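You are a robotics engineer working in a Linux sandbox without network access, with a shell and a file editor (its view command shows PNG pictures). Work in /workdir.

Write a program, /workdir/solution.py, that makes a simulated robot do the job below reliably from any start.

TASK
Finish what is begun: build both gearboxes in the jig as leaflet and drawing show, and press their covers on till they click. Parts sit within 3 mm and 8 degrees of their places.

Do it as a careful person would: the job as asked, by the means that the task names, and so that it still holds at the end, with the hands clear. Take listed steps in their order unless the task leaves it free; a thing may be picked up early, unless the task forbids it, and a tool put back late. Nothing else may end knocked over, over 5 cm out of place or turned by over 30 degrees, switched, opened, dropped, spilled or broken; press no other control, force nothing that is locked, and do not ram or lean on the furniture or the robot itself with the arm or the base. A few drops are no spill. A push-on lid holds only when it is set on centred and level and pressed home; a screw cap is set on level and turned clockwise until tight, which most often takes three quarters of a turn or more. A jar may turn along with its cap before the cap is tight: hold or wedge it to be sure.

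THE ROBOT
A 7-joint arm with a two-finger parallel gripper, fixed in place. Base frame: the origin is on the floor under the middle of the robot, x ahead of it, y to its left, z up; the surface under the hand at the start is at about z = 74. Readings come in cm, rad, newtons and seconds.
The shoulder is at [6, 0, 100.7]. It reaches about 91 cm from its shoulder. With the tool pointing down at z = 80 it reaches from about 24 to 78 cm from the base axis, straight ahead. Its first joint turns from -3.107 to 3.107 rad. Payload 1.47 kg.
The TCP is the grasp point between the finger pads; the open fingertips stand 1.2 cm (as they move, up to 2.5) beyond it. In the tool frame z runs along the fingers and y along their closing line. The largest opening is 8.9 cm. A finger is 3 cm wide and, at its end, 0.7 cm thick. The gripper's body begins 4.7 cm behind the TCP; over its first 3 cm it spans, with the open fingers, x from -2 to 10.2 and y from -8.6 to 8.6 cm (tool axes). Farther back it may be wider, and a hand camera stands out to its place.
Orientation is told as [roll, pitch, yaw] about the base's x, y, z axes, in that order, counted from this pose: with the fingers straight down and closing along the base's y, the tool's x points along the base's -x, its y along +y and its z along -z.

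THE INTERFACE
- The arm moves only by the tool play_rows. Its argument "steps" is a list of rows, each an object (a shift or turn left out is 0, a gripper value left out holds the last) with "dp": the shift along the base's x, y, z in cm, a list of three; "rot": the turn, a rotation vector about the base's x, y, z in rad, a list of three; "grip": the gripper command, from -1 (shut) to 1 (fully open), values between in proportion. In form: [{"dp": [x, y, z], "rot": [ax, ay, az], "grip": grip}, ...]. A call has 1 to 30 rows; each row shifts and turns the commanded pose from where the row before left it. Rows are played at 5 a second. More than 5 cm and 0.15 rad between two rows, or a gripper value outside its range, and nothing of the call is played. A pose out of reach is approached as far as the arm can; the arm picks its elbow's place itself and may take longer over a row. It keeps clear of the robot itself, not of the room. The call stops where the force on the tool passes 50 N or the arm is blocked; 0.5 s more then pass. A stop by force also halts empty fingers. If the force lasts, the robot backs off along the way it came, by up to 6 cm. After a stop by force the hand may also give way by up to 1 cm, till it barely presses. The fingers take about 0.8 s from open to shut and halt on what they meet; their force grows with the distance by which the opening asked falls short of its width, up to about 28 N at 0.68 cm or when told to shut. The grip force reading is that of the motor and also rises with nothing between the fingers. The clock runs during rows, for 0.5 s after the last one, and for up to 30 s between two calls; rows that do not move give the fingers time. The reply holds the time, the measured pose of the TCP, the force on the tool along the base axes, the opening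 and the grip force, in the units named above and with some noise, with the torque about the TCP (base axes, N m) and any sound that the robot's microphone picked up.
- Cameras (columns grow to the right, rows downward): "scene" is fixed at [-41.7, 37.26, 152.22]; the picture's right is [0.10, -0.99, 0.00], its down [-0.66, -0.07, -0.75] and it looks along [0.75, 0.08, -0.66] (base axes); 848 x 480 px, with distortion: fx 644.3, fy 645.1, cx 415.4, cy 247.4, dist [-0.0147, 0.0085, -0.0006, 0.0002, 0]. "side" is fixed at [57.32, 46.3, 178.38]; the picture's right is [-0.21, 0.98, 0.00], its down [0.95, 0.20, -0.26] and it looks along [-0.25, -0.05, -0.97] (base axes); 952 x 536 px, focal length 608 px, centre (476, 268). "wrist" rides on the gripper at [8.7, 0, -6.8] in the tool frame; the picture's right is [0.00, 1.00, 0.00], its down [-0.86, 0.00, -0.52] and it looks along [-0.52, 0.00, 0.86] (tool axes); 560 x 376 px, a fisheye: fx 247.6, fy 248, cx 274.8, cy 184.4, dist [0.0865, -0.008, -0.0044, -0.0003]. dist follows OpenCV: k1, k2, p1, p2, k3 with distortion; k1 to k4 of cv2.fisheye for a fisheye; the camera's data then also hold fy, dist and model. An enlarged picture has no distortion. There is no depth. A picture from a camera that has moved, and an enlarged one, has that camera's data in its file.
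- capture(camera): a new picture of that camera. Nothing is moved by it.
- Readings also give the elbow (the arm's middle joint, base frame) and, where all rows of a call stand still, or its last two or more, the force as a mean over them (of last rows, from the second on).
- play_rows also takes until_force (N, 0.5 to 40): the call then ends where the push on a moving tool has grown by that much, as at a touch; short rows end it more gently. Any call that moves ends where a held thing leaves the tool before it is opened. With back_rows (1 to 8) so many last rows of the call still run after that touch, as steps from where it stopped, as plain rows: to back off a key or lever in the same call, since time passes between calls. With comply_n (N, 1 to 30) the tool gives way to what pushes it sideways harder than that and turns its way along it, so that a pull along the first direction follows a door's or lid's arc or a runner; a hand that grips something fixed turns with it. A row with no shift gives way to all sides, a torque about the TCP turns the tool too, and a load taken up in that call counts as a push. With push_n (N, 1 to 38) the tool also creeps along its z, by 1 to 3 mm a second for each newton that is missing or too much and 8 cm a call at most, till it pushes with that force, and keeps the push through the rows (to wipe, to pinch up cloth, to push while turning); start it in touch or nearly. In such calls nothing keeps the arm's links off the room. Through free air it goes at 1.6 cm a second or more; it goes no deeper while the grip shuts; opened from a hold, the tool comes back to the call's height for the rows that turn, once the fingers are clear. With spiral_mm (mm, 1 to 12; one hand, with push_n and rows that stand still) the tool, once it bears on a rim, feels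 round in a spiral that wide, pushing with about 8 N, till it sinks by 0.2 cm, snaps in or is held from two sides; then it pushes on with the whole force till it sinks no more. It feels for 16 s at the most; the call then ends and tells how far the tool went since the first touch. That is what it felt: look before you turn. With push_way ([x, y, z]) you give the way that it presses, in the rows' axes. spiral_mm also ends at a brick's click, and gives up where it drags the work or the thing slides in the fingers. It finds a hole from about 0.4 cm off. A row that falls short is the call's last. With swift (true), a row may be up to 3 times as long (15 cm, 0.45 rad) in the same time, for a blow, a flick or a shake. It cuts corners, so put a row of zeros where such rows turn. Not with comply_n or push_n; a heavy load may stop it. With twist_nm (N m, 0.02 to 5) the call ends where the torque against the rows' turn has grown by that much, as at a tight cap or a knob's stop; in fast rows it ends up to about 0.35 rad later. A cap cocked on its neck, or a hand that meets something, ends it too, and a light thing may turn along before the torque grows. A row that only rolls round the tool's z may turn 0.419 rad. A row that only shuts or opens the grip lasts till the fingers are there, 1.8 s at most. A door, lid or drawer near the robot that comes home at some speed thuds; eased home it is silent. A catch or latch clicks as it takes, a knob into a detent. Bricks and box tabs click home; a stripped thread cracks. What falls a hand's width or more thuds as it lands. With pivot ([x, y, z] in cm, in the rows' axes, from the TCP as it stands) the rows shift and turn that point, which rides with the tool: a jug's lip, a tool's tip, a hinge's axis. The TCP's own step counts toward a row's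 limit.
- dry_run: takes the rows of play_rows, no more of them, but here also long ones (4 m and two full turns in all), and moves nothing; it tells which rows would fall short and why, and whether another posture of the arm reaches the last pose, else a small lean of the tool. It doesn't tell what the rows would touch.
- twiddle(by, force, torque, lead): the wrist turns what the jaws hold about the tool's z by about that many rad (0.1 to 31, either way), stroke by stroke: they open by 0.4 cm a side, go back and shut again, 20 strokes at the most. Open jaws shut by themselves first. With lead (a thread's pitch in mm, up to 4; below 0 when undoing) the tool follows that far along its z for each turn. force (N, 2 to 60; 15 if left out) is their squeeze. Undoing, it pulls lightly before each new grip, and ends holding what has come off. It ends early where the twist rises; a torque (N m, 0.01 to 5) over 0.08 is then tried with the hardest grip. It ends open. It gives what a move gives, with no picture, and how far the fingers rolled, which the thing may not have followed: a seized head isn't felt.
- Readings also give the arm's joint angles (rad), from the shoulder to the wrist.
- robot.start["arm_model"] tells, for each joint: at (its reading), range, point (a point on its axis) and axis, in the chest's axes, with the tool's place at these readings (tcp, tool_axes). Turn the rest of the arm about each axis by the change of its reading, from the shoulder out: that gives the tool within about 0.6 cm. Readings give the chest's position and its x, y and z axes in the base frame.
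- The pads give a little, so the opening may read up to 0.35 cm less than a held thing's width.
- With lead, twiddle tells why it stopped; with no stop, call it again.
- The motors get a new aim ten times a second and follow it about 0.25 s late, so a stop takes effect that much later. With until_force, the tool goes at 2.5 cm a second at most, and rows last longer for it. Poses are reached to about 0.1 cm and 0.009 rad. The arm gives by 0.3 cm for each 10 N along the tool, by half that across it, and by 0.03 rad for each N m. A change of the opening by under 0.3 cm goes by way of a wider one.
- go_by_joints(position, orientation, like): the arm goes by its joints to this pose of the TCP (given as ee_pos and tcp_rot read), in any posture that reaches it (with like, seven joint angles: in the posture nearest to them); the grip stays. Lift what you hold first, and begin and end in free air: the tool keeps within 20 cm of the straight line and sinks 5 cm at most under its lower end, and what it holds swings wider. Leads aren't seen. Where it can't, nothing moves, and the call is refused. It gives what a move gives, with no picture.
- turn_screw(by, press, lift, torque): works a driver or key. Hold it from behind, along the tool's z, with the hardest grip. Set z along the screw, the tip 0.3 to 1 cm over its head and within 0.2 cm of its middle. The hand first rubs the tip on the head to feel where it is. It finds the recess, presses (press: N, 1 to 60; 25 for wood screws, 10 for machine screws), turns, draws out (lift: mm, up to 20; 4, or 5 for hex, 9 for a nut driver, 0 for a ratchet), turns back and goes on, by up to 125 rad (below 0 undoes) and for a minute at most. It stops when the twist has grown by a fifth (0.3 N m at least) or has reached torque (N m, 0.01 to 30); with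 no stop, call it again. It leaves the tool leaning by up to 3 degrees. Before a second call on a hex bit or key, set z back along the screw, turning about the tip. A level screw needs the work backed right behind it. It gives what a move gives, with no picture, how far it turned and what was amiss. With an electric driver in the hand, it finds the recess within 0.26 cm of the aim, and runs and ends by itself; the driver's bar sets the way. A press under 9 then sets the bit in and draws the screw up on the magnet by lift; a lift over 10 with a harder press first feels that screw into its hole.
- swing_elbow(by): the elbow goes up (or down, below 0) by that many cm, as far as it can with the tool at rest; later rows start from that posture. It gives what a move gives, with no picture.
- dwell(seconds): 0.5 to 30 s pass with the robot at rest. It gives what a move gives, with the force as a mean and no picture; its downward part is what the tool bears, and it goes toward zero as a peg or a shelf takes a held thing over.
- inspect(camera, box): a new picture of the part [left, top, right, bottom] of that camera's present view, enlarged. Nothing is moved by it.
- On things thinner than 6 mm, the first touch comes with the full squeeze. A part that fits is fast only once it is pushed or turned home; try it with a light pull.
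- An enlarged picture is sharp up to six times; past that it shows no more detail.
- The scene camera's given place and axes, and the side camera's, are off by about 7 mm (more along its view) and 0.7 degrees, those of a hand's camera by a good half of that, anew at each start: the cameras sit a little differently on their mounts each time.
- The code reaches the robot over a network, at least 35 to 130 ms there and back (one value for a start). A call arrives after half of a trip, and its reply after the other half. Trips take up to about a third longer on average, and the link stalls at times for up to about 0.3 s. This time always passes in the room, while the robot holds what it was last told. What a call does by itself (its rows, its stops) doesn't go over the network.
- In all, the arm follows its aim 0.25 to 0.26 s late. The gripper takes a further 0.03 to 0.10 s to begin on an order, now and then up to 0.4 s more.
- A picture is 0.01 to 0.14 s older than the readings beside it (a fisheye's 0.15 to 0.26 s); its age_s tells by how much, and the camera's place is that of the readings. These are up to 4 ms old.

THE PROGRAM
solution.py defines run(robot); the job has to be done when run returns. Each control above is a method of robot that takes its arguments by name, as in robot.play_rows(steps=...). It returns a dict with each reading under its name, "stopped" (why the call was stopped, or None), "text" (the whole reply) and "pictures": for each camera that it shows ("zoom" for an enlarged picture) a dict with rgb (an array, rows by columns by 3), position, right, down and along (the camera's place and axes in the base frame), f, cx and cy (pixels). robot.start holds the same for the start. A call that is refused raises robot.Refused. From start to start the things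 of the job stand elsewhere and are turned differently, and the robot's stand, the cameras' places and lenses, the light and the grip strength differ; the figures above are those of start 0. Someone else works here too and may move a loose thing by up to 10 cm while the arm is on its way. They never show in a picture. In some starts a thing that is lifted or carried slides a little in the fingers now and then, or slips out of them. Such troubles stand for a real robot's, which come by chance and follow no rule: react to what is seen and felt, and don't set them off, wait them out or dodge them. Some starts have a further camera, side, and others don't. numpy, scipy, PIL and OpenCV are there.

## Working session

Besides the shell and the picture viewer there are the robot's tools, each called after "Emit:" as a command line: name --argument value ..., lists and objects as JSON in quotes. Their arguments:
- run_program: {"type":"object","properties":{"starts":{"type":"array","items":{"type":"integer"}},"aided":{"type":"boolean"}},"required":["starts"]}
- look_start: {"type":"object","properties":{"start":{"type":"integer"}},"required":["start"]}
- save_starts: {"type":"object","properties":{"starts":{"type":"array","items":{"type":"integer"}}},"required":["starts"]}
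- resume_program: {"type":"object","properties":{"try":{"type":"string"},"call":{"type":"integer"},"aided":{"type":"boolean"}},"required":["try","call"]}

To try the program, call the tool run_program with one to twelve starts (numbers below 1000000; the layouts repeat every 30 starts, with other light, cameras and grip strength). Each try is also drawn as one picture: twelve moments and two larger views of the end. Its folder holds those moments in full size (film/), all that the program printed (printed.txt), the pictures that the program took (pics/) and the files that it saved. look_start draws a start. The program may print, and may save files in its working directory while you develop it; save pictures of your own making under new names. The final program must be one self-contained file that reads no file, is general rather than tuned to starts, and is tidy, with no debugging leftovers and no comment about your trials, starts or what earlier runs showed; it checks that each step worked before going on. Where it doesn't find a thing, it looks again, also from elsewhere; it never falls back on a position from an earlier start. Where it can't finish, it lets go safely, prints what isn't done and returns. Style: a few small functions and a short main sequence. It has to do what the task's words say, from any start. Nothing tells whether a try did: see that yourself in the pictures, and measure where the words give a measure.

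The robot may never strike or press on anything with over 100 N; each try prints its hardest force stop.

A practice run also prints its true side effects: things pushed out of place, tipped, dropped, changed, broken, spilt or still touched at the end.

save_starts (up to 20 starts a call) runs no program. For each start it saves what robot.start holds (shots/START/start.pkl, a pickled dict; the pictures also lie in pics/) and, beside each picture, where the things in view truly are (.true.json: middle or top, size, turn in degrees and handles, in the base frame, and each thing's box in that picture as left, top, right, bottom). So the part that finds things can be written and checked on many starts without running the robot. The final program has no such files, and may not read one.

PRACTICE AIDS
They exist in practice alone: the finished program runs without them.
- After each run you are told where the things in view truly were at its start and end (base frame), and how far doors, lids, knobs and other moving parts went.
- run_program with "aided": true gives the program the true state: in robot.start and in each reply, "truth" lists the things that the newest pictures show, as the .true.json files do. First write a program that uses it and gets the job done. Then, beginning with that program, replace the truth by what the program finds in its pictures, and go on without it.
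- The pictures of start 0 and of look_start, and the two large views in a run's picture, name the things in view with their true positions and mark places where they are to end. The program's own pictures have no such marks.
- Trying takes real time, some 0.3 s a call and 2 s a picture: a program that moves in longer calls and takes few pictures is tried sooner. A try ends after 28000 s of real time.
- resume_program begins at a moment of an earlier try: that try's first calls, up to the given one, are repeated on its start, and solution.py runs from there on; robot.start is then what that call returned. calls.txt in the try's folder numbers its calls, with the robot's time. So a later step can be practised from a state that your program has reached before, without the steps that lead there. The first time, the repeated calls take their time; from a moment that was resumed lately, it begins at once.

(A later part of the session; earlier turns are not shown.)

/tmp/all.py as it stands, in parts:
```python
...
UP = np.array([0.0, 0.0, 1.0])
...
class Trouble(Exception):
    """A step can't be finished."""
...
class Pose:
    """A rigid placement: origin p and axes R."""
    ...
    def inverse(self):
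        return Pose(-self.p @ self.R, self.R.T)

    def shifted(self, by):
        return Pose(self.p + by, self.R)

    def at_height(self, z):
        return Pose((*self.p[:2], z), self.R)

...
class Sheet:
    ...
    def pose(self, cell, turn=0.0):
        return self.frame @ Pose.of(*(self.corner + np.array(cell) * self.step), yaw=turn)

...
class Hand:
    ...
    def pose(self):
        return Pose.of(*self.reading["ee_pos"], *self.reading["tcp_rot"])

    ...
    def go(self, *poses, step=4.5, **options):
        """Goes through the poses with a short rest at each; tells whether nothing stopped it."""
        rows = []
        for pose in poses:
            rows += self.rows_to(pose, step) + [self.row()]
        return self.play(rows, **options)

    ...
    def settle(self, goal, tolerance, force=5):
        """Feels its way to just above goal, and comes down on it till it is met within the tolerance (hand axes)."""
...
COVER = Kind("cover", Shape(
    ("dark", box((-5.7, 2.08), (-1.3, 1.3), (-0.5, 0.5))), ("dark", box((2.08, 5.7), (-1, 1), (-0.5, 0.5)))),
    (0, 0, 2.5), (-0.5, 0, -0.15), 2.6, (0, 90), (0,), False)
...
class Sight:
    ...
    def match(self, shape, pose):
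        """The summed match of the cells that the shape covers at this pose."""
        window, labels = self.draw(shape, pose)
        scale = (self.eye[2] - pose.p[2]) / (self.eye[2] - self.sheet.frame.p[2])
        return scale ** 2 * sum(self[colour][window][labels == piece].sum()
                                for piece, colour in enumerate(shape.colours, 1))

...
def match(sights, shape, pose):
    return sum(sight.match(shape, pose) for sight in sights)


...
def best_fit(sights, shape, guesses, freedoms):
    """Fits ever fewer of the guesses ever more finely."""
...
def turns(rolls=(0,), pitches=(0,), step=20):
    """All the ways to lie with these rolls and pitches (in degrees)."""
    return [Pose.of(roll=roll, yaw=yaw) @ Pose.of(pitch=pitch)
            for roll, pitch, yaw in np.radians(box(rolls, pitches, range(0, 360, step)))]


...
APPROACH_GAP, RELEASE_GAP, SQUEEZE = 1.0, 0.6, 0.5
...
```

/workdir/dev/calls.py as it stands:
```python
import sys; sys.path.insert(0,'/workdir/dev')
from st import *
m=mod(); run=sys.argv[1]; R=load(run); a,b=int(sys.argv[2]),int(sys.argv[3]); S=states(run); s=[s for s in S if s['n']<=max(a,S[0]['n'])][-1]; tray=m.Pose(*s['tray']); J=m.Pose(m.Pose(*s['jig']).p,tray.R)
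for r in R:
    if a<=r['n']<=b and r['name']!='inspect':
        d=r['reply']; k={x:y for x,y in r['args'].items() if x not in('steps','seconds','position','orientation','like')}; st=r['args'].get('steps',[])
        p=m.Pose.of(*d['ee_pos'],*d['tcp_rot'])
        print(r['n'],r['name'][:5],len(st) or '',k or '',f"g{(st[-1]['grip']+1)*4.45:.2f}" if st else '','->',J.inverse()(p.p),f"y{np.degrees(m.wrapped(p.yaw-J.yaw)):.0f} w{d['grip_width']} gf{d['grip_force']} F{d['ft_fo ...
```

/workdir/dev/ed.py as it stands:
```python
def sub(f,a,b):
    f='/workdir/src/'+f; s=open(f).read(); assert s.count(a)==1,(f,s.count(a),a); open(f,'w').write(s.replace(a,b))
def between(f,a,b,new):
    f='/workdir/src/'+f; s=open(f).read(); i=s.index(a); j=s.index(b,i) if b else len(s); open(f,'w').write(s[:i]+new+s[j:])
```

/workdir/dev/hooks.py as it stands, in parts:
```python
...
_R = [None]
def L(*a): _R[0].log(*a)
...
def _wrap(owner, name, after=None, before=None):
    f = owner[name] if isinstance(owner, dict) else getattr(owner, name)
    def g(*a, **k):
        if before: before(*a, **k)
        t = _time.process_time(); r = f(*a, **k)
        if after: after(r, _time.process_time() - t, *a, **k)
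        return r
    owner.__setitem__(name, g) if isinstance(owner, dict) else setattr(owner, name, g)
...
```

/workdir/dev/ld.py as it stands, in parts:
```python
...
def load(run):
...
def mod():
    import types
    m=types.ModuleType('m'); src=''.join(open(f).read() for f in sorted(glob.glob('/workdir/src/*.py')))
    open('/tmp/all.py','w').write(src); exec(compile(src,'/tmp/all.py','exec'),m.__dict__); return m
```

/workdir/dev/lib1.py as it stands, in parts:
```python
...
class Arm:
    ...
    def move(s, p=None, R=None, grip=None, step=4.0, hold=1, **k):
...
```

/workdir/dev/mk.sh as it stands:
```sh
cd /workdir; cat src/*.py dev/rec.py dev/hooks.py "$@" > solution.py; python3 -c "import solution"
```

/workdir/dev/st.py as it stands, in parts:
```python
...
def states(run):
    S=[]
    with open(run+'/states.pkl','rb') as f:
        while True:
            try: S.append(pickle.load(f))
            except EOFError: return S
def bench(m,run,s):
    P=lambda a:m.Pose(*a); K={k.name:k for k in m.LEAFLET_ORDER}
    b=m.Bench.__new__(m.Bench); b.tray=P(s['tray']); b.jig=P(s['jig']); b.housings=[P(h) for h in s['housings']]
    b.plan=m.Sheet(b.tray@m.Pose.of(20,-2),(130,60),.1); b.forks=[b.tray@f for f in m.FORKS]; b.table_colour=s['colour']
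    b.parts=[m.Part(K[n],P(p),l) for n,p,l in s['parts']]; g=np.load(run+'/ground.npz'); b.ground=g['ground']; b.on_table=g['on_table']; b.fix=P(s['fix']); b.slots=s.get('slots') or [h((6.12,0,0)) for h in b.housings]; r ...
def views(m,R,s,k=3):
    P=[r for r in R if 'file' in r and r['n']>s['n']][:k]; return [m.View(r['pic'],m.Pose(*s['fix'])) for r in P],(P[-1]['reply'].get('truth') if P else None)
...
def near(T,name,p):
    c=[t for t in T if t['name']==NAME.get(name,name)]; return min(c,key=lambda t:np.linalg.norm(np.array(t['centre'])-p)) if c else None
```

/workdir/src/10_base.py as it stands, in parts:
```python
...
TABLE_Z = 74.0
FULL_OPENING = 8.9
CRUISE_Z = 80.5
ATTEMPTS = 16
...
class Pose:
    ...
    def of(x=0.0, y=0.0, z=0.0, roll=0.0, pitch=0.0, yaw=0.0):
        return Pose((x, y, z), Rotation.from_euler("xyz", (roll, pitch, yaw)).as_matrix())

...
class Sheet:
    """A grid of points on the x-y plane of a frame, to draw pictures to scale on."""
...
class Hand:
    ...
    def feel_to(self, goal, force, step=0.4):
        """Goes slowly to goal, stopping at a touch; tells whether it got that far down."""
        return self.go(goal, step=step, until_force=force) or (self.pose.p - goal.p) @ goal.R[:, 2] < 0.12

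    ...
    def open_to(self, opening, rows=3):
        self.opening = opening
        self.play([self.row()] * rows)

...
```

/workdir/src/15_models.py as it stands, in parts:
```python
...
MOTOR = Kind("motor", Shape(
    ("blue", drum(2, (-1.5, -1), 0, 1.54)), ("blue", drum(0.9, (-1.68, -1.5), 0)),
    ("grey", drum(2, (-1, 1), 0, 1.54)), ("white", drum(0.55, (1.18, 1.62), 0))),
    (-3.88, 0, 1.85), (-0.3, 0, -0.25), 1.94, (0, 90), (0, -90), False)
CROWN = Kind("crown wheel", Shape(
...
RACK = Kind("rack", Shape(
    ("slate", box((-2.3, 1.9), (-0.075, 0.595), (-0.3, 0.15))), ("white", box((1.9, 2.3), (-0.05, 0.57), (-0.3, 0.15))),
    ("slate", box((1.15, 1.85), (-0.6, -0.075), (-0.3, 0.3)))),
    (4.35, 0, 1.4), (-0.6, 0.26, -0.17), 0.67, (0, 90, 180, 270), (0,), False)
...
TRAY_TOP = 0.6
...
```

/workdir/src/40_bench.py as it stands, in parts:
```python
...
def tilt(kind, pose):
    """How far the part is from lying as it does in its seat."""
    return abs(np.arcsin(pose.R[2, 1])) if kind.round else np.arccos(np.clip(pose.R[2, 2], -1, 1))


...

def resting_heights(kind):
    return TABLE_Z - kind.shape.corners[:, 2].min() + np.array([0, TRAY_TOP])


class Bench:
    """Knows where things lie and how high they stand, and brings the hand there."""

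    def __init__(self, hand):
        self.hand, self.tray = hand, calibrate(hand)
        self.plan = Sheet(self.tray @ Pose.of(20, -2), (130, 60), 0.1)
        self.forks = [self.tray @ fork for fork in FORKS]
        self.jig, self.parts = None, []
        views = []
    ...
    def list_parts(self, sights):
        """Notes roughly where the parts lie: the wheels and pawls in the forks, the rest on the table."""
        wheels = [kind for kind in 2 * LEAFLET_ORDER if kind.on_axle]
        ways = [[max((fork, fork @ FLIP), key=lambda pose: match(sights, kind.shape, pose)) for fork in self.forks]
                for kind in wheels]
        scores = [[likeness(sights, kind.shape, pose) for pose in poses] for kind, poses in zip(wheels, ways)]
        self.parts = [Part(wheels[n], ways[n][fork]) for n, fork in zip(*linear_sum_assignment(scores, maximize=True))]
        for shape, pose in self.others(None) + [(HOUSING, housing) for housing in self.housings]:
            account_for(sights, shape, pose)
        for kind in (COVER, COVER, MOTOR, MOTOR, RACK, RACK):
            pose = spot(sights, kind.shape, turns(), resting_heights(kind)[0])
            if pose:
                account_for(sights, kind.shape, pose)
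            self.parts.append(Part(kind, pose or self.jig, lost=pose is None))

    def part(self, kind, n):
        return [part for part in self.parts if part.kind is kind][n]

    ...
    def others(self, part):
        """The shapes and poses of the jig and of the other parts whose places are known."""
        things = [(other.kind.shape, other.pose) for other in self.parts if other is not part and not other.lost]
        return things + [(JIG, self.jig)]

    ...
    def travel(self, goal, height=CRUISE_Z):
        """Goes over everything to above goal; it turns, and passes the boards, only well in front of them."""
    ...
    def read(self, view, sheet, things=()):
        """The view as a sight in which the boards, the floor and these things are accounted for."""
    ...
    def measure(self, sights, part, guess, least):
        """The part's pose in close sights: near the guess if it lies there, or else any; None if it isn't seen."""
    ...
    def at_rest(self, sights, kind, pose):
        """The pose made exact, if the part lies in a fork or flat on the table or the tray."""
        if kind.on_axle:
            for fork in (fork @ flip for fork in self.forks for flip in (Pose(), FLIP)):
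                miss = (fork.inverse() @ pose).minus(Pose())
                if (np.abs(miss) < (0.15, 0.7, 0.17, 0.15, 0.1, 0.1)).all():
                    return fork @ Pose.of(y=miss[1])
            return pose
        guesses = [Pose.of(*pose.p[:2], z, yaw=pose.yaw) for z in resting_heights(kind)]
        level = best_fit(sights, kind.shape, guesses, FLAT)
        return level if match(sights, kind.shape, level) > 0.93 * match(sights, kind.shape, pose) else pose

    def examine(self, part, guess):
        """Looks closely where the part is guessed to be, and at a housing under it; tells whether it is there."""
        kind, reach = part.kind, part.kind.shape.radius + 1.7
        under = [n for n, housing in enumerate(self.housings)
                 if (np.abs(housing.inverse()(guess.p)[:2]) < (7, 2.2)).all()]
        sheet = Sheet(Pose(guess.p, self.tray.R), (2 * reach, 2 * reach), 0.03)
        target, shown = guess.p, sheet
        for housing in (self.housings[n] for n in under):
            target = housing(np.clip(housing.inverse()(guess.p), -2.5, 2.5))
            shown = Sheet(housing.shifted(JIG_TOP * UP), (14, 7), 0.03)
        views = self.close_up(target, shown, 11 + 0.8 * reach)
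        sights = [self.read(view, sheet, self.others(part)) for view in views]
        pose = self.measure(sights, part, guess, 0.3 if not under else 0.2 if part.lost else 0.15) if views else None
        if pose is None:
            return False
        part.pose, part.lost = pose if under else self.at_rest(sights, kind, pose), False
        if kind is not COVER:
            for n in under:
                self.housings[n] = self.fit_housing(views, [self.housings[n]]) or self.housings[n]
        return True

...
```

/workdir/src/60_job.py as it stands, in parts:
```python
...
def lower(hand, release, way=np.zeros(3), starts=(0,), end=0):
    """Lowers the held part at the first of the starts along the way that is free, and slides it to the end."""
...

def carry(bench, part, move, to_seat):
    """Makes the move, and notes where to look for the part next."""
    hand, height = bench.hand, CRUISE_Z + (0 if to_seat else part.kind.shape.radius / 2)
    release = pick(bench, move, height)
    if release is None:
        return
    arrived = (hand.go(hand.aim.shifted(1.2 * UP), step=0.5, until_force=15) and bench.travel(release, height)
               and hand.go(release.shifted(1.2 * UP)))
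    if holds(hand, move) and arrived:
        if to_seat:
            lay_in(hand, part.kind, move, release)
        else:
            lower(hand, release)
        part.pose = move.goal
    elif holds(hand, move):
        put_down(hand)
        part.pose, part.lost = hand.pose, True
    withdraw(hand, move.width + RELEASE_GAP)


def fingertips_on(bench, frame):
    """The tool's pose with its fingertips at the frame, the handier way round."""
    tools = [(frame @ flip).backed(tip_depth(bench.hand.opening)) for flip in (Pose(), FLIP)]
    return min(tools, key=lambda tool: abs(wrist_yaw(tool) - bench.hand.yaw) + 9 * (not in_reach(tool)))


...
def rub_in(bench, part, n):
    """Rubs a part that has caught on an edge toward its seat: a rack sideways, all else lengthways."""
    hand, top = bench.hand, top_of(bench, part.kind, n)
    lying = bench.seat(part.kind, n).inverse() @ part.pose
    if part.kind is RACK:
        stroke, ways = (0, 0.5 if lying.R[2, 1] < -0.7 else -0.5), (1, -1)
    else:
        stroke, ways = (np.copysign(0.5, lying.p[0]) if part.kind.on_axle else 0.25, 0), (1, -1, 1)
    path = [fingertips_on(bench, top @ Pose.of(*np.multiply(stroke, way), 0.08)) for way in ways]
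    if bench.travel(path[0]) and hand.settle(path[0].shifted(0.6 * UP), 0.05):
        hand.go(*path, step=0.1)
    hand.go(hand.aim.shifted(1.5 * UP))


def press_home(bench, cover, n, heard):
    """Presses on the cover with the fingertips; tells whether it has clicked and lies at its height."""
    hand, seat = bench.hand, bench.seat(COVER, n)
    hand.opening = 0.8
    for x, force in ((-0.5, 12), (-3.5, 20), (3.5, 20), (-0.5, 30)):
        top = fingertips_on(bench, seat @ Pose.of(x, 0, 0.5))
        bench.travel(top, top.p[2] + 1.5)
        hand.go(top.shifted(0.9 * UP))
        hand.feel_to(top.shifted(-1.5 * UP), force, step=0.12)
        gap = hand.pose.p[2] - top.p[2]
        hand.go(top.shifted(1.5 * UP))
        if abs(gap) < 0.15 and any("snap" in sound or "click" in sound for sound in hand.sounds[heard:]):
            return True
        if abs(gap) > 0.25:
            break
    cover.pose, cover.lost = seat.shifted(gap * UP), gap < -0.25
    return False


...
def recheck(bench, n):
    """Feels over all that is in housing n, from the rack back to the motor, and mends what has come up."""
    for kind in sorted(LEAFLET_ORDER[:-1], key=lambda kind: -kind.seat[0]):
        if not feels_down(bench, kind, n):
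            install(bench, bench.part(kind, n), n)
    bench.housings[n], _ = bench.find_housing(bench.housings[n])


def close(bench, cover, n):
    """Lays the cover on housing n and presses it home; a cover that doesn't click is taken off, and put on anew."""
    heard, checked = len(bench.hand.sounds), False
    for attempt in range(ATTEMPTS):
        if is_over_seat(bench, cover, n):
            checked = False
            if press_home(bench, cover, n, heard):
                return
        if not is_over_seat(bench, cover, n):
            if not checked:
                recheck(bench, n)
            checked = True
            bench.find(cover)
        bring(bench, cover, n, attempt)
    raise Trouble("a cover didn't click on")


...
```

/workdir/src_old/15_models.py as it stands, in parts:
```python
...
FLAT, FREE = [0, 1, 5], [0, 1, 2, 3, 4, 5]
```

```bash
cd /workdir; grep -n "install cover 0" -A8 runs/027_start65/log.txt | cut -c1-120 | head -12; cat > dev/exp_cov.py <<'E'

_OFFS = OFFS
def _tr(b, n):
    J = Pose(b.jig.p, b.tray.R).inverse(); T = {}
    for cam in ('wrist', 'scene'):
        for t in b.hand.robot.capture(camera=cam).get('truth', []):
            p = J(t['centre'])
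            if abs(p[0]) < 8 and abs(p[1] - (2.2, -2.2)[n]) < 1: T[t['name'].split()[-1][:4] + t['name'][:2] * ('wheel' in t['name'])] = (p, t['tilt'])
    return T
_W = {}
_lay = lay_in
def lay_in(hand, kind, move, release):
    if kind is not COVER: return _lay(hand, kind, move, release)
    b, n, way = _W['b'], _W['n'], move.goal.R[:, 0]
    hand.settle(release.shifted(1.0 * UP), 0.04)
    T = _tr(b, n); hx = b.tray.inverse()(hand.pose.p)[0]; inhand = T['cove'][0][0] - hx
    for d in _OFFS:
        T = _tr(b, n); goal = release.shifted((T['half'][0][0] + d - inhand - b.tray.inverse()(release.p)[0]) * way)
        hand.settle(goal.shifted(0.9 * UP), 0.04); L('OFFSET', d)
        for h in np.arange(0.75, -0.01, -0.15):
            ok = hand.go(goal.shifted(h * UP), step=0.15, until_force=5); T = _tr(b, n)
            L(f"   h{h:.2f} hand dx{(hand.pose.p - goal.p) @ way:.2f} dz{hand.pose.p[2] - goal.p[2]:.2f} F{hand.reading['ft_force'][2]} cover {T['cove'][0]} t{T['cove'][1]} half {T['half'][0]}", *[f"{k} {T[k][0][[0, 2]]}" for k in ('rack', 'moto', 'wheeca') if k in T])
            if not ok: break
        hand.go(hand.aim.at_height(goal.p[2] + 1.0), step=0.3)
    raise Trouble('the test is over')
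_wrap(_G, 'close', before=lambda b, part, n: _W.update(b=b, n=n))
E
python3 dev/resume.py runs/027_start65 585 12 1; (echo; echo "OFFS=[0.0,-0.2,0.12,0.25,0.4]"; cat dev/exp_cov.py) > /tmp/e.py; bash dev/mk.sh /tmp/e.py dev/res_snip.py; python3 dev/calls.py runs/027_start65 572 600 | cut -c1-80
```

```text
78:[548 860s] install cover 0
79-[552 869s]   felt rack -0.02
80-[556 875s]   felt cam wheel 0.04
81-[560 881s]   felt stop pawl 0.03
82-[564 887s]   felt step wheel 0.02
83-[568 892s]   felt crown wheel 0.03
84-[572 899s]   felt motor 0.54
85-[581 909s]   housing [0.07 2.28 0.  ] y-0 -0.0 err [0.03 0.04]
86-[590 922s]   measure cover [ -5.86 -11.23   0.35] y-100 tilt 2 like 0.82 1s err 0.2 z0.5 t0
state of call 581 examine 35452
572 play_ 2  g0.40 -> [-3.76  2.31  7.09] y-0 w0.41 gf0.1 F[-0.8, 0.2, 0.3] 
573 play_ 6  g0.40 -> [ 8.08  2.25 10.27] y-0 w0.41 gf0.1 F[-0.2, -0.8, -1.1] 
574 dwell    -> [ 8.05  2.21 10.26] y-0 w0.41 gf0.0 F[-0.8, 0.1, -0.5] 
576 play_ 3  g0.40 -> [ 2.11 -3.38 10.27] y-0 w0.41 gf0.1 F[-0.2, 0.0, -0.1] 
577 dwell    -> [ 2.13 -3.36 10.27] y-0 w0.41 gf0.2 F[0.4, -0.6, 0.4] 
579 play_ 4  g0.40 -> [ 1.93  8.22 10.27] y-0 w0.41 gf0.0 F[-0.2, 0.3, 0.4] 
580 dwell    -> [ 1.95  8.18 10.27] y-0 w0.41 gf0.0 F[-0.7, -0.4, 0.3] 
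582 play_ 12  g0.40 -> [  1.93 -11.26  10.73] y-0 w0.41 gf0.0 F[0.0, 0.0, 0.1] 
583 dwell    -> [  1.94 -11.26  10.73] y-0 w0.41 gf0.1 F[-0.1, -0.8, -0.8] 
585 play_ 4  g0.40 -> [ -4.79 -17.82  10.74] y-0 w0.41 gf0.0 F[-0.4, -0.3, -0.2]
586 dwell    -> [ -4.76 -17.79  10.75] y-0 w0.41 gf0.0 F[-1.0, 1.1, 0.8] 
588 play_ 4  g0.40 -> [-4.79 -4.76 10.77] y-0 w0.41 gf0.1 F[0.2, 0.7, 0.3] 
589 dwell    -> [-4.78 -4.81 10.78] y-0 w0.41 gf0.0 F[0.5, 0.2, -0.2] 
591 play_ 20  g3.60 -> [ -5.84 -10.71   6.46] y-100 w3.61 gf0.1 F[-0.9, 0.8, 0.7
592 play_ 2  g3.60 -> [ -5.86 -10.67   4.9 ] y-100 w3.61 gf0.1 F[-0.1, 0.0, 0.9]
593 play_ 6 {'until_force': 5} g3.60 -> [ -5.76 -10.66   3.17] y-100 w3.61 gf0.0
594 play_ 4  g3.60 -> [ -5.78 -10.68   2.81] y-100 w3.61 gf0.1 F[0.6, 0.0, 0.4] 
595 play_ 5  g2.10 -> [ -5.78 -10.68   2.81] y-100 w2.59 gf16.6 F[-1.1, 0.3, -0.
596 play_ 4 {'until_force': 15} g2.10 -> [ -5.78 -10.67   3.96] y-100 w2.59 gf16
597 play_ 20  g2.10 -> [-0.35  2.32  6.48] y0 w2.59 gf16.5 F[-0.9, -0.1, -0.7] 
598 play_ 2  g2.10 -> [-0.34  2.25  5.99] y0 w2.59 gf16.3 F[-0.2, -0.4, 0.2] 
599 play_ 2 {'until_force': 5} g2.10 -> [-0.34  2.3   5.88] y0 w2.59 gf16.7 F[0.Traceback (most recent call last):
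  File "/workdir/dev/calls.py", line 7, in <module>
    p=m.Pose.of(*d['ee_pos'],*d['tcp_rot'])
                 ~^^^^^^^^^^
KeyError: 'ee_pos'
```

Emit:
resume_program --try "runs/027_start65" --call 548 --aided true

```text
start 65: the program ran to its end; ended at 1024 s after 187 calls; force stops 0; side effects: none; picture: runs/028_start65/film.png
truly, at the start (base frame, cm): housing half middle [46.6, 26.6, 75.4], turned -45.0 degrees; can motor middle [18.8, 50.4, 74.8], turned -120.0 degrees; crown wheel middle [29.5, 49.1, 75.6], turned -45.0 degrees; stop pawl middle [32.6, 46.0, 75.5], turned -45.0 degrees; step wheel middle [35.7, 42.9, 75.6], turned -45.0 degrees; cam wheel middle [38.8, 39.8, 75.6], turned -45.0 degrees; slide rack middle [55.9, 15.4, 74.3], turned -173.0 degrees; housing half middle [43.4, 23.5, 75.4], turned -45.0 degrees; can motor middle [29.4, 27.7, 74.8], turned 47.0 degrees; crown wheel middle [26.0, 45.6, 75.6], turned -45.0 degrees; stop pawl middle [29.1, 42.5, 75.5], turned -45.0 degrees; step wheel middle [32.2, 39.4, 75.6], turned -45.0 degrees; cam wheel middle [35.3, 36.3, 75.6], turned -45.0 degrees; slide rack middle [47.2, 6.4, 74.3], turned 31.0 degrees; housing cover middle [32.9, 21.3, 74.5], turned -145.0 degrees; housing cover middle [36.9, 10.7, 74.5], turned -65.0 degrees
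truly, at the end (base frame, cm): housing half middle [46.7, 26.7, 75.4], turned -45.0 degrees; can motor middle [44.1, 29.4, 75.9], turned -45.0 degrees; crown wheel middle [45.5, 27.9, 75.8], turned -45.0 degrees; stop pawl middle [43.8, 23.3, 75.7], turned -44.0 degrees; step wheel middle [46.2, 27.2, 75.8], turned -46.0 degrees; cam wheel middle [47.6, 25.8, 75.8], turned -46.0 degrees; slide rack middle [46.6, 20.4, 75.4], turned -45.0 degrees; housing half middle [43.6, 23.5, 75.4], turned -45.0 degrees; can motor middle [40.8, 26.2, 75.9], turned -44.0 degrees; crown wheel middle [42.4, 24.7, 75.8], turned -45.0 degrees; stop pawl middle [46.8, 26.4, 75.7], turned -45.0 degrees; step wheel middle [43.1, 24.0, 75.8], turned -45.0 degrees; cam wheel middle [44.5, 22.6, 75.8], turned -45.0 degrees; slide rack middle [49.9, 23.4, 75.4], turned -44.0 degrees; housing cover middle [47.0, 26.4, 76.5], turned -45.0 degrees; housing cover middle [36.9, 10.7, 74.5], turned -65.0 degrees
Stopped, as the test is over. Not done: cover 1, cover 2
```

```bash
cd /workdir; grep -A70 "OFFSET" runs/028_start65/log.txt | cut -d']' -f2- | cut -c1-170 | sed 's/  */ /g' | head -48
```

```text
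 OFFSET 0.0
 h0.75 hand dx-0.01 dz0.72 F0.1 cover [-0.03 2.31 3.2 ] t0 half [-0.03 2.31 1.4 ] rack [4.43 1.4 ] moto [-3.92 1.9 ] wheeca [1.17 1.8 ]
 h0.60 hand dx-0.01 dz0.58 F-0.5 cover [0.04 2.38 3.1 ] t0 half [-0.03 2.31 1.4 ] rack [4.43 1.4 ] moto [-3.92 1.9 ] wheeca [1.17 1.8 ]
 h0.45 hand dx0.07 dz0.38 F0.1 cover [0.04 2.38 2.9 ] t0 half [-0.03 2.31 1.4 ] rack [4.43 1.4 ] moto [-3.92 1.9 ] wheeca [1.17 1.8 ]
 h0.30 hand dx-0.02 dz0.30 F-0.7 cover [-0.03 2.31 2.8 ] t0 half [-0.03 2.31 1.4 ] rack [4.43 1.4 ] moto [-3.85 1.9 ] wheeca [1.32 1.8 ]
 h0.15 hand dx-0.03 dz0.11 F0.5 cover [-0.03 2.31 2.6 ] t0 half [-0.03 2.31 1.5 ] rack [4.43 1.4 ] moto [-3.85 1.9 ] wheeca [1.32 1.9 ]
 h-0.00 hand dx-0.02 dz0.08 F2.6 cover [-0.03 2.31 2.6 ] t0 half [-0.03 2.31 1.4 ] rack [4.43 1.4 ] moto [-3.85 1.9 ] wheeca [1.32 1.8 ]
 OFFSET -0.2
 h0.75 hand dx0.06 dz0.77 F-0.1 cover [-0.17 2.45 3.3 ] t0 half [-0.03 2.31 1.4 ] rack [4.43 1.4 ] moto [-3.85 1.9 ] wheeca [1.32 1.8 ]
 h0.60 hand dx0.07 dz0.66 F0.5 cover [-0.17 2.45 3.2 ] t0 half [-0.03 2.31 1.4 ] rack [4.43 1.4 ] moto [-3.85 1.9 ] wheeca [1.32 1.8 ]
 h0.45 hand dx0.07 dz0.43 F-0.2 cover [-0.1 2.38 3. ] t0 half [-0.03 2.31 1.4 ] rack [4.43 1.4 ] moto [-3.85 1.9 ] wheeca [1.32 1.8 ]
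 h0.30 hand dx-0.05 dz0.33 F-0.4 cover [-0.17 2.31 2.9 ] t0 half [-0.03 2.31 1.4 ] rack [4.43 1.4 ] moto [-3.99 1.9 ] wheeca [1.32 1.8 ]
 h0.15 hand dx-0.03 dz0.22 F-0.4 cover [-0.17 2.31 2.8 ] t0 half [-0.17 2.31 1.4 ] rack [4.29 1.4 ] moto [-4.06 1.9 ] wheeca [1.03 1.8 ]
 h-0.00 hand dx-0.03 dz0.05 F2.0 cover [-0.24 2.38 2.6 ] t0 half [-0.17 2.31 1.4 ] rack [4.29 1.4 ] moto [-4.06 1.9 ] wheeca [1.03 1.8 ]
 OFFSET 0.12
 h0.75 hand dx0.01 dz0.77 F-0.3 cover [0.04 2.38 3.3 ] t1 half [-0.17 2.31 1.4 ] rack [4.29 1.4 ] moto [-4.06 1.9 ] wheeca [1.1 1.8]
 h0.60 hand dx0.00 dz0.64 F-0.3 cover [0.04 2.38 3.2 ] t1 half [-0.17 2.31 1.4 ] rack [4.29 1.4 ] moto [-4.06 1.9 ] wheeca [1.1 1.8]
 h0.45 hand dx0.01 dz0.51 F-0.7 cover [0.04 2.38 3.1 ] t1 half [-0.17 2.31 1.4 ] rack [4.29 1.4 ] moto [-4.06 1.9 ] wheeca [1.1 1.8]
 h0.30 hand dx0.02 dz0.30 F0.1 cover [0.04 2.38 2.9 ] t1 half [-0.17 2.31 1.4 ] rack [4.29 1.4 ] moto [-4.06 1.9 ] wheeca [1.1 1.8]
 h0.15 hand dx0.04 dz0.12 F0.0 cover [-0.03 2.31 2.7 ] t1 half [-0.03 2.31 1.4 ] rack [4.64 1.4 ] moto [-3.78 1.9 ] wheeca [1.32 1.8 ]
 h-0.00 hand dx0.03 dz0.08 F1.2 cover [-0.03 2.31 2.6 ] t0 half [-0.03 2.31 1.4 ] rack [4.64 1.4 ] moto [-3.78 1.9 ] wheeca [1.32 1.8 ]
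 OFFSET 0.25
 h0.75 hand dx0.00 dz0.77 F-0.7 cover [0.25 2.45 3.3 ] t0 half [-0.03 2.31 1.4 ] rack [4.64 1.4 ] moto [-3.78 1.9 ] wheeca [1.25 1.8 ]
 h0.60 hand dx0.03 dz0.58 F-0.3 cover [0.25 2.45 3.1 ] t0 half [-0.03 2.31 1.4 ] rack [4.64 1.4 ] moto [-3.78 1.9 ] wheeca [1.25 1.8 ]
 h0.45 hand dx0.03 dz0.48 F0.3 cover [0.26 2.31 3. ] t0 half [-0.03 2.31 1.4 ] rack [4.64 1.4 ] moto [-3.78 1.9 ] wheeca [1.25 1.8 ]
 h0.30 hand dx0.04 dz0.27 F-0.7 cover [0.26 2.31 2.8 ] t0 half [-0.03 2.31 1.4 ] rack [4.64 1.4 ] moto [-3.78 1.9 ] wheeca [1.25 1.8 ]
 h0.15 hand dx0.04 dz0.14 F-0.4 cover [0.26 2.31 2.7 ] t0 half [-0.03 2.31 1.4 ] rack [4.64 1.4 ] moto [-3.78 1.9 ] wheeca [1.25 1.8 ]
 h-0.00 hand dx0.03 dz0.06 F1.5 cover [0.33 2.38 2.6 ] t0 half [-0.03 2.31 1.4 ] rack [4.64 1.4 ] moto [-3.78 1.9 ] wheeca [1.25 1.8 ]
 OFFSET 0.4
 h0.75 hand dx0.03 dz0.71 F-0.2 cover [0.47 2.38 3.3 ] t0 half [-0.03 2.31 1.4 ] rack [4.64 1.4 ] moto [-3.78 1.9 ] wheeca [1.25 1.8 ]
 h0.60 hand dx0.05 dz0.62 F-0.2 cover [0.47 2.38 3.2 ] t0 half [-0.03 2.31 1.4 ] rack [4.64 1.4 ] moto [-3.78 1.9 ] wheeca [1.25 1.8 ]
 h0.45 hand dx0.01 dz0.35 F-0.6 cover [0.47 2.38 2.9 ] t0 half [-0.03 2.31 1.4 ] rack [4.64 1.4 ] moto [-3.78 1.9 ] wheeca [1.25 1.8 ]
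 h0.30 hand dx0.02 dz0.25 F-1.3 cover [0.47 2.38 2.8 ] t0 half [-0.03 2.31 1.4 ] rack [4.64 1.4 ] moto [-3.78 1.9 ] wheeca [1.25 1.8 ]
 h0.15 hand dx0.02 dz0.13 F-0.1 cover [0.47 2.38 2.7 ] t0 half [-0.03 2.31 1.4 ] rack [4.64 1.4 ] moto [-3.78 1.9 ] wheeca [1.25 1.8 ]
 h-0.00 hand dx0.02 dz0.03 F1.3 cover [0.4 2.45 2.6 ] t0 half [0.04 2.24 1.4 ] rack [4.71 1.4 ] moto [-3.7 1.9] wheeca [1.32 1.8 ]
 # stopped in row 5: the force on the tool changed by as much as was asked; the commanded pose now lies on the row's line, as far along as the tool got [] [46.63, 26.
 end 12
```

```bash
cd /workdir; grep -l "PRESS FAILED" runs/0[12]*/log.txt; for r in $(grep -l "PRESS FAILED" runs/02*/log.txt); do echo "== $r"; grep -B7 -m1 "PRESS FAILED" $r | cut -c1-60,130-220; done; diff <(sed -n '/^def lower/,/^def carry/p' src_bak_0300/60_job.py) <(sed -n '/^def lower/,/^def carry/p' src/60_job.py)
```

```text
runs/022_start38/log.txt
runs/022_start39/log.txt
runs/024_start42/log.txt
== runs/022_start38/log.txt
[642 1018s]   felt crown wheel 0.04
[646 1024s]   felt motor 0.58
[646 1024s] install cover 1
[655 1034s]   housing [-0.2  -2.42  0.  ] y-180 0.3 err [-0.
[664 1045s]   measure cover [-13.66  -4.72   0.38] y-3 tilt 
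[684 1088s]    # stopped in row 6: the force on the tool chas line, as far along as the tool got  [] [42.83, 30.43, 79.34] 2.61
[690 1097s]    # stopped in row 10: the force on the tool ch's line, as far along as the tool got  [] [42.84, 30.56, 80.01] 0.65
[691 1098s]   PRESS FAILED []
== runs/022_start39/log.txt
[629 1008s]   felt motor 0.56
[629 1008s] install cover 1
[638 1017s]   housing [ 0.18 -1.96  0.  ] y-0 0.0 err [0.07 
[647 1029s]   measure cover [18.05 -6.07  0.32] y20 tilt 2 l
[655 1049s]    # stopped in row 11: the held thing left the 0.36] 2.08
[661 1061s]    # stopped in row 20: the force on the tool ch's line, as far along as the tool got  [] [39.86, 41.69, 78.6] 0.74
[665 1068s]    # stopped in row 18: the force on the tool ch's line, as far along as the tool got  [] [37.76, 43.78, 79.09] 0.74
[674 1086s]   PRESS FAILED []
== runs/024_start42/log.txt
[563 852s]   felt motor 0.58
[572 861s]   housing [-0.36  2.07  0.  ] y180 0.1 err [ 0.06
[581 872s]   measure cover [-5.18 14.14  0.4 ] y-36 tilt 1 l
[601 913s]    # stopped in row 14: the force on the tool chas line, as far along as the tool got  [] [46.91, 27.17, 79.52] 0.74
[605 920s]    # stopped in row 16: the force on the tool chas line, as far along as the tool got  [] [44.85, 29.41, 79.52] 0.74
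[609 928s]    # stopped in row 18: the force on the tool chas line, as far along as the tool got  [] [49.71, 24.34, 79.5] 0.68
[613 936s]    # stopped in row 21: the force on the tool chas line, as far along as the tool got  [] [46.96, 27.22, 79.52] 0.7
[614 937s]   PRESS FAILED []
1,11c1,18
< def lower(hand, kind, move, release, to_seat):
<     """Comes down exactly on the release pose; a motor comes down behind its seat, and is pushed up to its rib."""
<     ahead = 0.11 * move.goal.R[:, 0] * (to_seat and kind is MOTOR)
<     hangs_free = to_seat and kind not in (MOTOR, COVER)
<     above = release if hangs_free else release.shifted(0.8 * UP - ahead)
<     if hand.feel_to(above, 5):
<         hand.settle(above, (0.025, 0.03, 0.05) if kind.on_axle else (0.04, 0.04, 0.06))
<     if not hangs_free:
<         hand.feel_to(release.shifted(-ahead), 5, step=0.15)
<     if ahead.any():
<         hand.go(hand.aim.shifted(2 * ahead))
---
> def lower(hand, release, way=np.zeros(3), starts=(0,), end=0):
>     """Lowers the held part at the first of the starts along the way that is free, and slides it to the end."""
>     for start in starts:
>         low = release.shifted(start * way)
>         if hand.settle(low.shifted(0.8 * UP), (0.04, 0.04, 0.06)) and hand.feel_to(low, 5, step=0.15):
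>             hand.go(hand.aim.shifted((end - start) * way))
>             return
> 
> 
> def lay_in(hand, kind, move, release):
>     """Brings the held part to its seat, keeping the motor and the cover clear of the rib in front of the motor."""
>     if kind is MOTOR:
>         lower(hand, release, move.goal.R[:, 0], (-0.11,), 0.11)
>     elif kind is COVER:
>         lower(hand, release, move.goal.R[:, 0], (0.12, 0.27, -0.05))
>     elif hand.settle(release, (0.025, 0.03, 0.05)) and kind.on_axle and move.width == kind.width:
>         hand.open_to(move.width + RELEASE_GAP)
>         hand.open_to(move.width - 0.2)    # shutting once more centres an axle that has come down on a wall
```

```bash
cd /workdir; cat > /tmp/e1.py <<'E'
import sys; sys.path.insert(0,'/workdir/dev')
from ed import sub, between
sub('10_base.py','FULL_OPENING = 8.9\n','FULL_OPENING, FINGER_WIDTH = 8.9, 3.0\n')
sub('15_models.py','1.94, (0, 90), (0, -90), False)','1.94, (0, 60, 90, -60), (0, -90), False)')
between('40_bench.py','def resting_heights(','class Bench','''def resting_poses(kind, pose):
    """The ways in which the part can rest on the table or the tray, where the pose is and pointing as it does."""
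    ways = [Pose.of(roll=roll, yaw=np.arctan2(pose.R[1, 0], pose.R[0, 0])) for roll in np.radians(kind.rolls)]
    return [way.shifted(np.r_[pose.p[:2], floor - way(kind.shape.corners)[:, 2].min()])
            for way in ways for floor in (TABLE_Z, TABLE_Z + TRAY_TOP)]


''')
sub('40_bench.py','turns(), resting_heights(kind)[0])','turns(), TABLE_Z - kind.shape.corners[:, 2].min())')
sub('40_bench.py','if the part lies in a fork or flat on the table or the tray.','if the part lies in a fork or rests on the table or the tray.')
between('40_bench.py','        guesses = [Pose.of(*pose.p[:2], z, yaw=pose.yaw)','    def examine','''        guesses, share = resting_poses(kind, pose), 0.93
        if kind is MOTOR:    # its sides mirror what is near, so its height tells its roll better than its outline does
            guesses, share = [guess for guess in guesses if -0.14 < pose.p[2] - guess.p[2] < 0.09], 0.75
        rest = best_fit(sights, kind.shape, guesses, FLAT) if guesses else pose
        return rest if match(sights, kind.shape, rest) > share * match(sights, kind.shape, pose) else pose

''')
between('60_job.py','def lower(','def carry(','''def lower(hand, release, height=0):
    """Comes straight down to this height over the release pose; tells whether nothing was in the way."""
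    return (hand.settle(release.shifted(0.8 * UP), (0.04, 0.04, 0.06))
            and hand.feel_to(release.shifted(height * UP), 5, step=0.15))


def lay_motor(hand, release, ahead):
    """Lowers the motor behind its seat, and pushes it up to the walls in front of it."""
    if any(lower(hand, release.shifted(start * ahead)) for start in (-0.16, -0.3)):
        hand.go(release.shifted(0.35 * ahead), step=0.1, until_force=4)


def lay_cover(hand, release, ahead):
    """Lowers the cover ahead of its seat till its rib is past the motor's top, draws it back, and sets it down."""
    last = release.shifted(-0.05 * ahead)
    for start in (0.12, 0.27, -0.05):
        if lower(hand, release.shifted(start * ahead), 0.35) and hand.go(last.shifted(0.35 * UP)):
            if hand.feel_to(last, 5, step=0.15):
                return


def lay_in(hand, kind, move, release):
    """Brings the held part down to its seat."""
    if kind is MOTOR:
        lay_motor(hand, release, move.goal.R[:, 0])
    elif kind is COVER:
        lay_cover(hand, release, move.goal.R[:, 0])
    elif hand.settle(release, (0.025, 0.03, 0.05)) and kind.on_axle and move.width == kind.width:
        hand.open_to(move.width + RELEASE_GAP)
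        hand.open_to(move.width - 0.2)    # shutting once more centres an axle that has come down on a wall


''')
sub('60_job.py','''    else:
        stroke, ways = (np.copysign(0.5, lying.p[0]) if part.kind.on_axle else 0.25, 0), (1, -1, 1)
''','''    elif part.kind is MOTOR:
        stroke, ways = (np.copysign(0.5, lying.p[0] + 0.07), 0), (1, -1)
    else:
        stroke, ways = (np.copysign(0.5, lying.p[0]), 0), (1, -1, 1)
''')
sub('60_job.py','''def press_home(''','''def slide_rack_in(bench, n, beyond):
    """Pushes on the rack's end with the side of the shut fingers, this far beyond its seat or till they meet the jig."""
    hand, seat = bench.hand, bench.seat(RACK, n)
    hand.opening, out = 0.1, seat.R[:, 0]
    end = fingertips_on(bench, seat @ Pose.of(RACK.shape.corners[:, 0].max() + FINGER_WIDTH / 2 - beyond, 0.35, -0.2))
    for run_up in (2.2, 3.7):
        start = end.shifted(run_up * out)
        if bench.travel(start) and hand.go(start.shifted(1.2 * UP)) and hand.feel_to(start, 4):
            hand.go(end, step=0.25, until_force=4)
            short = (hand.pose.p - end.p) @ out
            hand.go(hand.aim.shifted(0.6 * out))
            if short < 0.3:
                return
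    raise Trouble("a rack didn't slide in")


def press_home(''')
sub('60_job.py','''    """Feels over all that is in housing n, from the rack back to the motor, and mends what has come up."""
''','''    """Slides the rack of housing n in if it stands out, feels over all that is inside, and mends what has come up."""
    if bench.seat(RACK, n).inverse()(bench.part(RACK, n).pose.p)[0] > 0.1:
        slide_rack_in(bench, n, 0)
''')
sub('60_job.py','''            if press_home(bench, cover, n, heard):
                return
''','''            slide_rack_in(bench, n, 0.15)    # a cover jolts the rack out as it comes into line
            if press_home(bench, cover, n, heard):
                slide_rack_in(bench, n, 0.15)
                return
''')
E
python3 /tmp/e1.py; awk 'length>120{print FILENAME": "FNR": "length}' src/*.py
cat > dev/t_rest.py <<'E'
import sys; sys.path.insert(0,'/workdir/dev')
from st import *
m=mod()
for run in sys.argv[1:]:
    R=load(run); S=states(run); last=None; out=[]
    for s in S:
        if s['kind']!='examine': continue
        b=bench(m,run,s); part=b.parts[s['part']]; g=m.Pose(*s['guess']); K=part.kind
        if K.on_axle or any((np.abs(h.inverse()(g.p)[:2])<(7,2.2)).all() for h in b.housings): continue
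        V,T=views(m,R,s)
        if len(V)<3 or not T: continue
        t=near(T,K.name,g.p)
        if not t or np.linalg.norm(t['centre']-g.p)>2 or (last is not None and np.linalg.norm(last-np.array(t['centre']))<.3): continue
        last=np.array(t['centre'])
        reach=K.shape.radius+1.7; sheet=m.Sheet(m.Pose(g.p,b.tray.R),(2*reach,2*reach),.03); Z=[b.read(v,sheet,b.others(part)) for v in V]
        p=b.measure(Z,part,g,.3)
        if p is None: out.append(f"{s['n']}:none"); continue
        r=b.at_rest(Z,K,p); tl=np.degrees(m.tilt(K,r)); e=np.linalg.norm(r.p-t['centre'])
        good=r is not p and abs(tl-t['tilt'])<3 and e<.25
        out.append(K.name[0]+('' if good and not t['tilt'] else f"[{s['n']} {'ok' if good else 'BAD'} z{t['centre'][2]-74:.1f} t{t['tilt']} got z{r.p[2]-74:.2f} t{tl:.0f} e{e:.2f} free{r is p}]"))
    print(run[5:],*out,flush=True)
E
ls -d runs/02[57]_* runs/024_* | xargs -P 2 -n 4 timeout 550 python3 dev/t_rest.py
```

```text
src/60_job.py: 124: 121
024_start40 m m r r c c
024_start44 m m r r c c
024_start41 m m r r c c
024_start45 m m m r r r c c
024_start42 m m r r c c c c
024_start46 m m m r r c c
024_start43 m m m r r c c
024_start47 m m r r c c
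024_start48 m m m r r c c
024_start49 m m r r c c
025_start52 m m m m r r r c c c c
025_start50 m m m m r r r r c c
025_start51 m m m r r r r c c c
025_start53 m m m m r r[1443 BAD z0.4 t90 got z0.54 t95 e0.19 freeTrue] r r r c c c c
027_start56 m m m[139 ok z1.0 t90 got z1.00 t90 e0.13 freeFalse] m[178 ok z1.0 t90 got z1.00 t90 e0.14 freeFalse] m[411 ok z1.0 t90 got z1.00 t90 e0.21 freeFalse]
025_start54 m m m m m r r r[1416 ok z0.6 t90 got z0.59 t90 e0.12 freeFalse] r c c
027_start63 m m m m r r c c
027_start65 m m r r c c
025_start55 m m m m r r r r c c c
```

```bash
cd /workdir; cat > /tmp/e2.py <<'E'
import sys; sys.path.insert(0,'/workdir/dev')
from ed import sub, between
sub('60_job.py','''    """Pushes on the rack's end with the side of the shut fingers, this far beyond its seat or till they meet the jig."""
''','''    """Pushes the rack's end with the side of the shut fingers, to this far beyond its seat or till they meet the jig.

    Tells whether the rack went in.
    """
''')
sub('60_job.py','''            if short < 0.3:
                return
    raise Trouble("a rack didn't slide in")
''','''            if short < 0.3:
                return True
    return False
''')
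sub('60_job.py','''                slide_rack_in(bench, n, 0.15)
                return
''','''                if slide_rack_in(bench, n, 0.15):
                    return
                raise Trouble("a rack stands out from under its cover, and doesn't slide in")
''')
E
python3 /tmp/e2.py; cat >> dev/hooks.py <<'E'
_SEAT = {'can motor': -3.85, 'crown wheel': -1.73, 'step wheel': -.76, 'stop pawl': .23, 'cam wheel': 1.25, 'slide rack': 4.31, 'housing cover': 0}
def _offs(b, n, names):
    T = {}
    for cam in ('wrist', 'scene'):
        for t in b.hand.robot.capture(camera=cam).get('truth', []):
            p = Pose(b.jig.p, b.tray.R).inverse()(t['centre'])
            if abs(p[0]) < 9 and abs(p[1] - (2.2, -2.2)[n]) < 1.2: T[t['name']] = (p, t)
    if 'housing half' not in T: return ''
    h, H = T['housing half']
    return f'h{h[0]:.2f} ' + ' '.join(f"{k.split()[k[:3] in ('can', 'sli', 'hou')][:3]}({T[k][0][0] - h[0] - _SEAT[k]:.2f},{T[k][0][1] - h[1]:.2f},z{T[k][0][2]:.1f},{(T[k][1].get('turn', 0) - H.get('turn', 0) + 90) % 180 - 90:.0f}d)" for k in names if k in T)
def _b_slide(b, n, beyond): _R[0].slide = _offs(b, n, ['slide rack', 'housing cover'])
_wrap(_G, 'slide_rack_in', lambda r, t, b, n, beyond: L('  SLID' if r else '  SLIDE FAILED', n, beyond, _R[0].slide, '=>', _offs(b, n, ['slide rack'])), _b_slide)
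E
python3 - <<'E'
import sys; sys.path.insert(0,'/workdir/dev')
from st import *
R=load('runs/027_start65'); print([r['reply']['truth'][0] for r in R if r['reply'].get('truth')][-1])
E
bash dev/mk.sh
```

```text
{'name': 'housing half', 'centre': [46.8, 26.5, 75.4], 'size': [11.4, 2.6, 1.1], 'yaw': -45.0, 'tilt': 0, 'foot_top_z': [74.9, 76.0]}
```

```bash
cd /workdir; sed -i "s/get('turn', 0)/get('yaw', 0)/g" dev/hooks.py; bash dev/mk.sh
```

```text
(no output)
```

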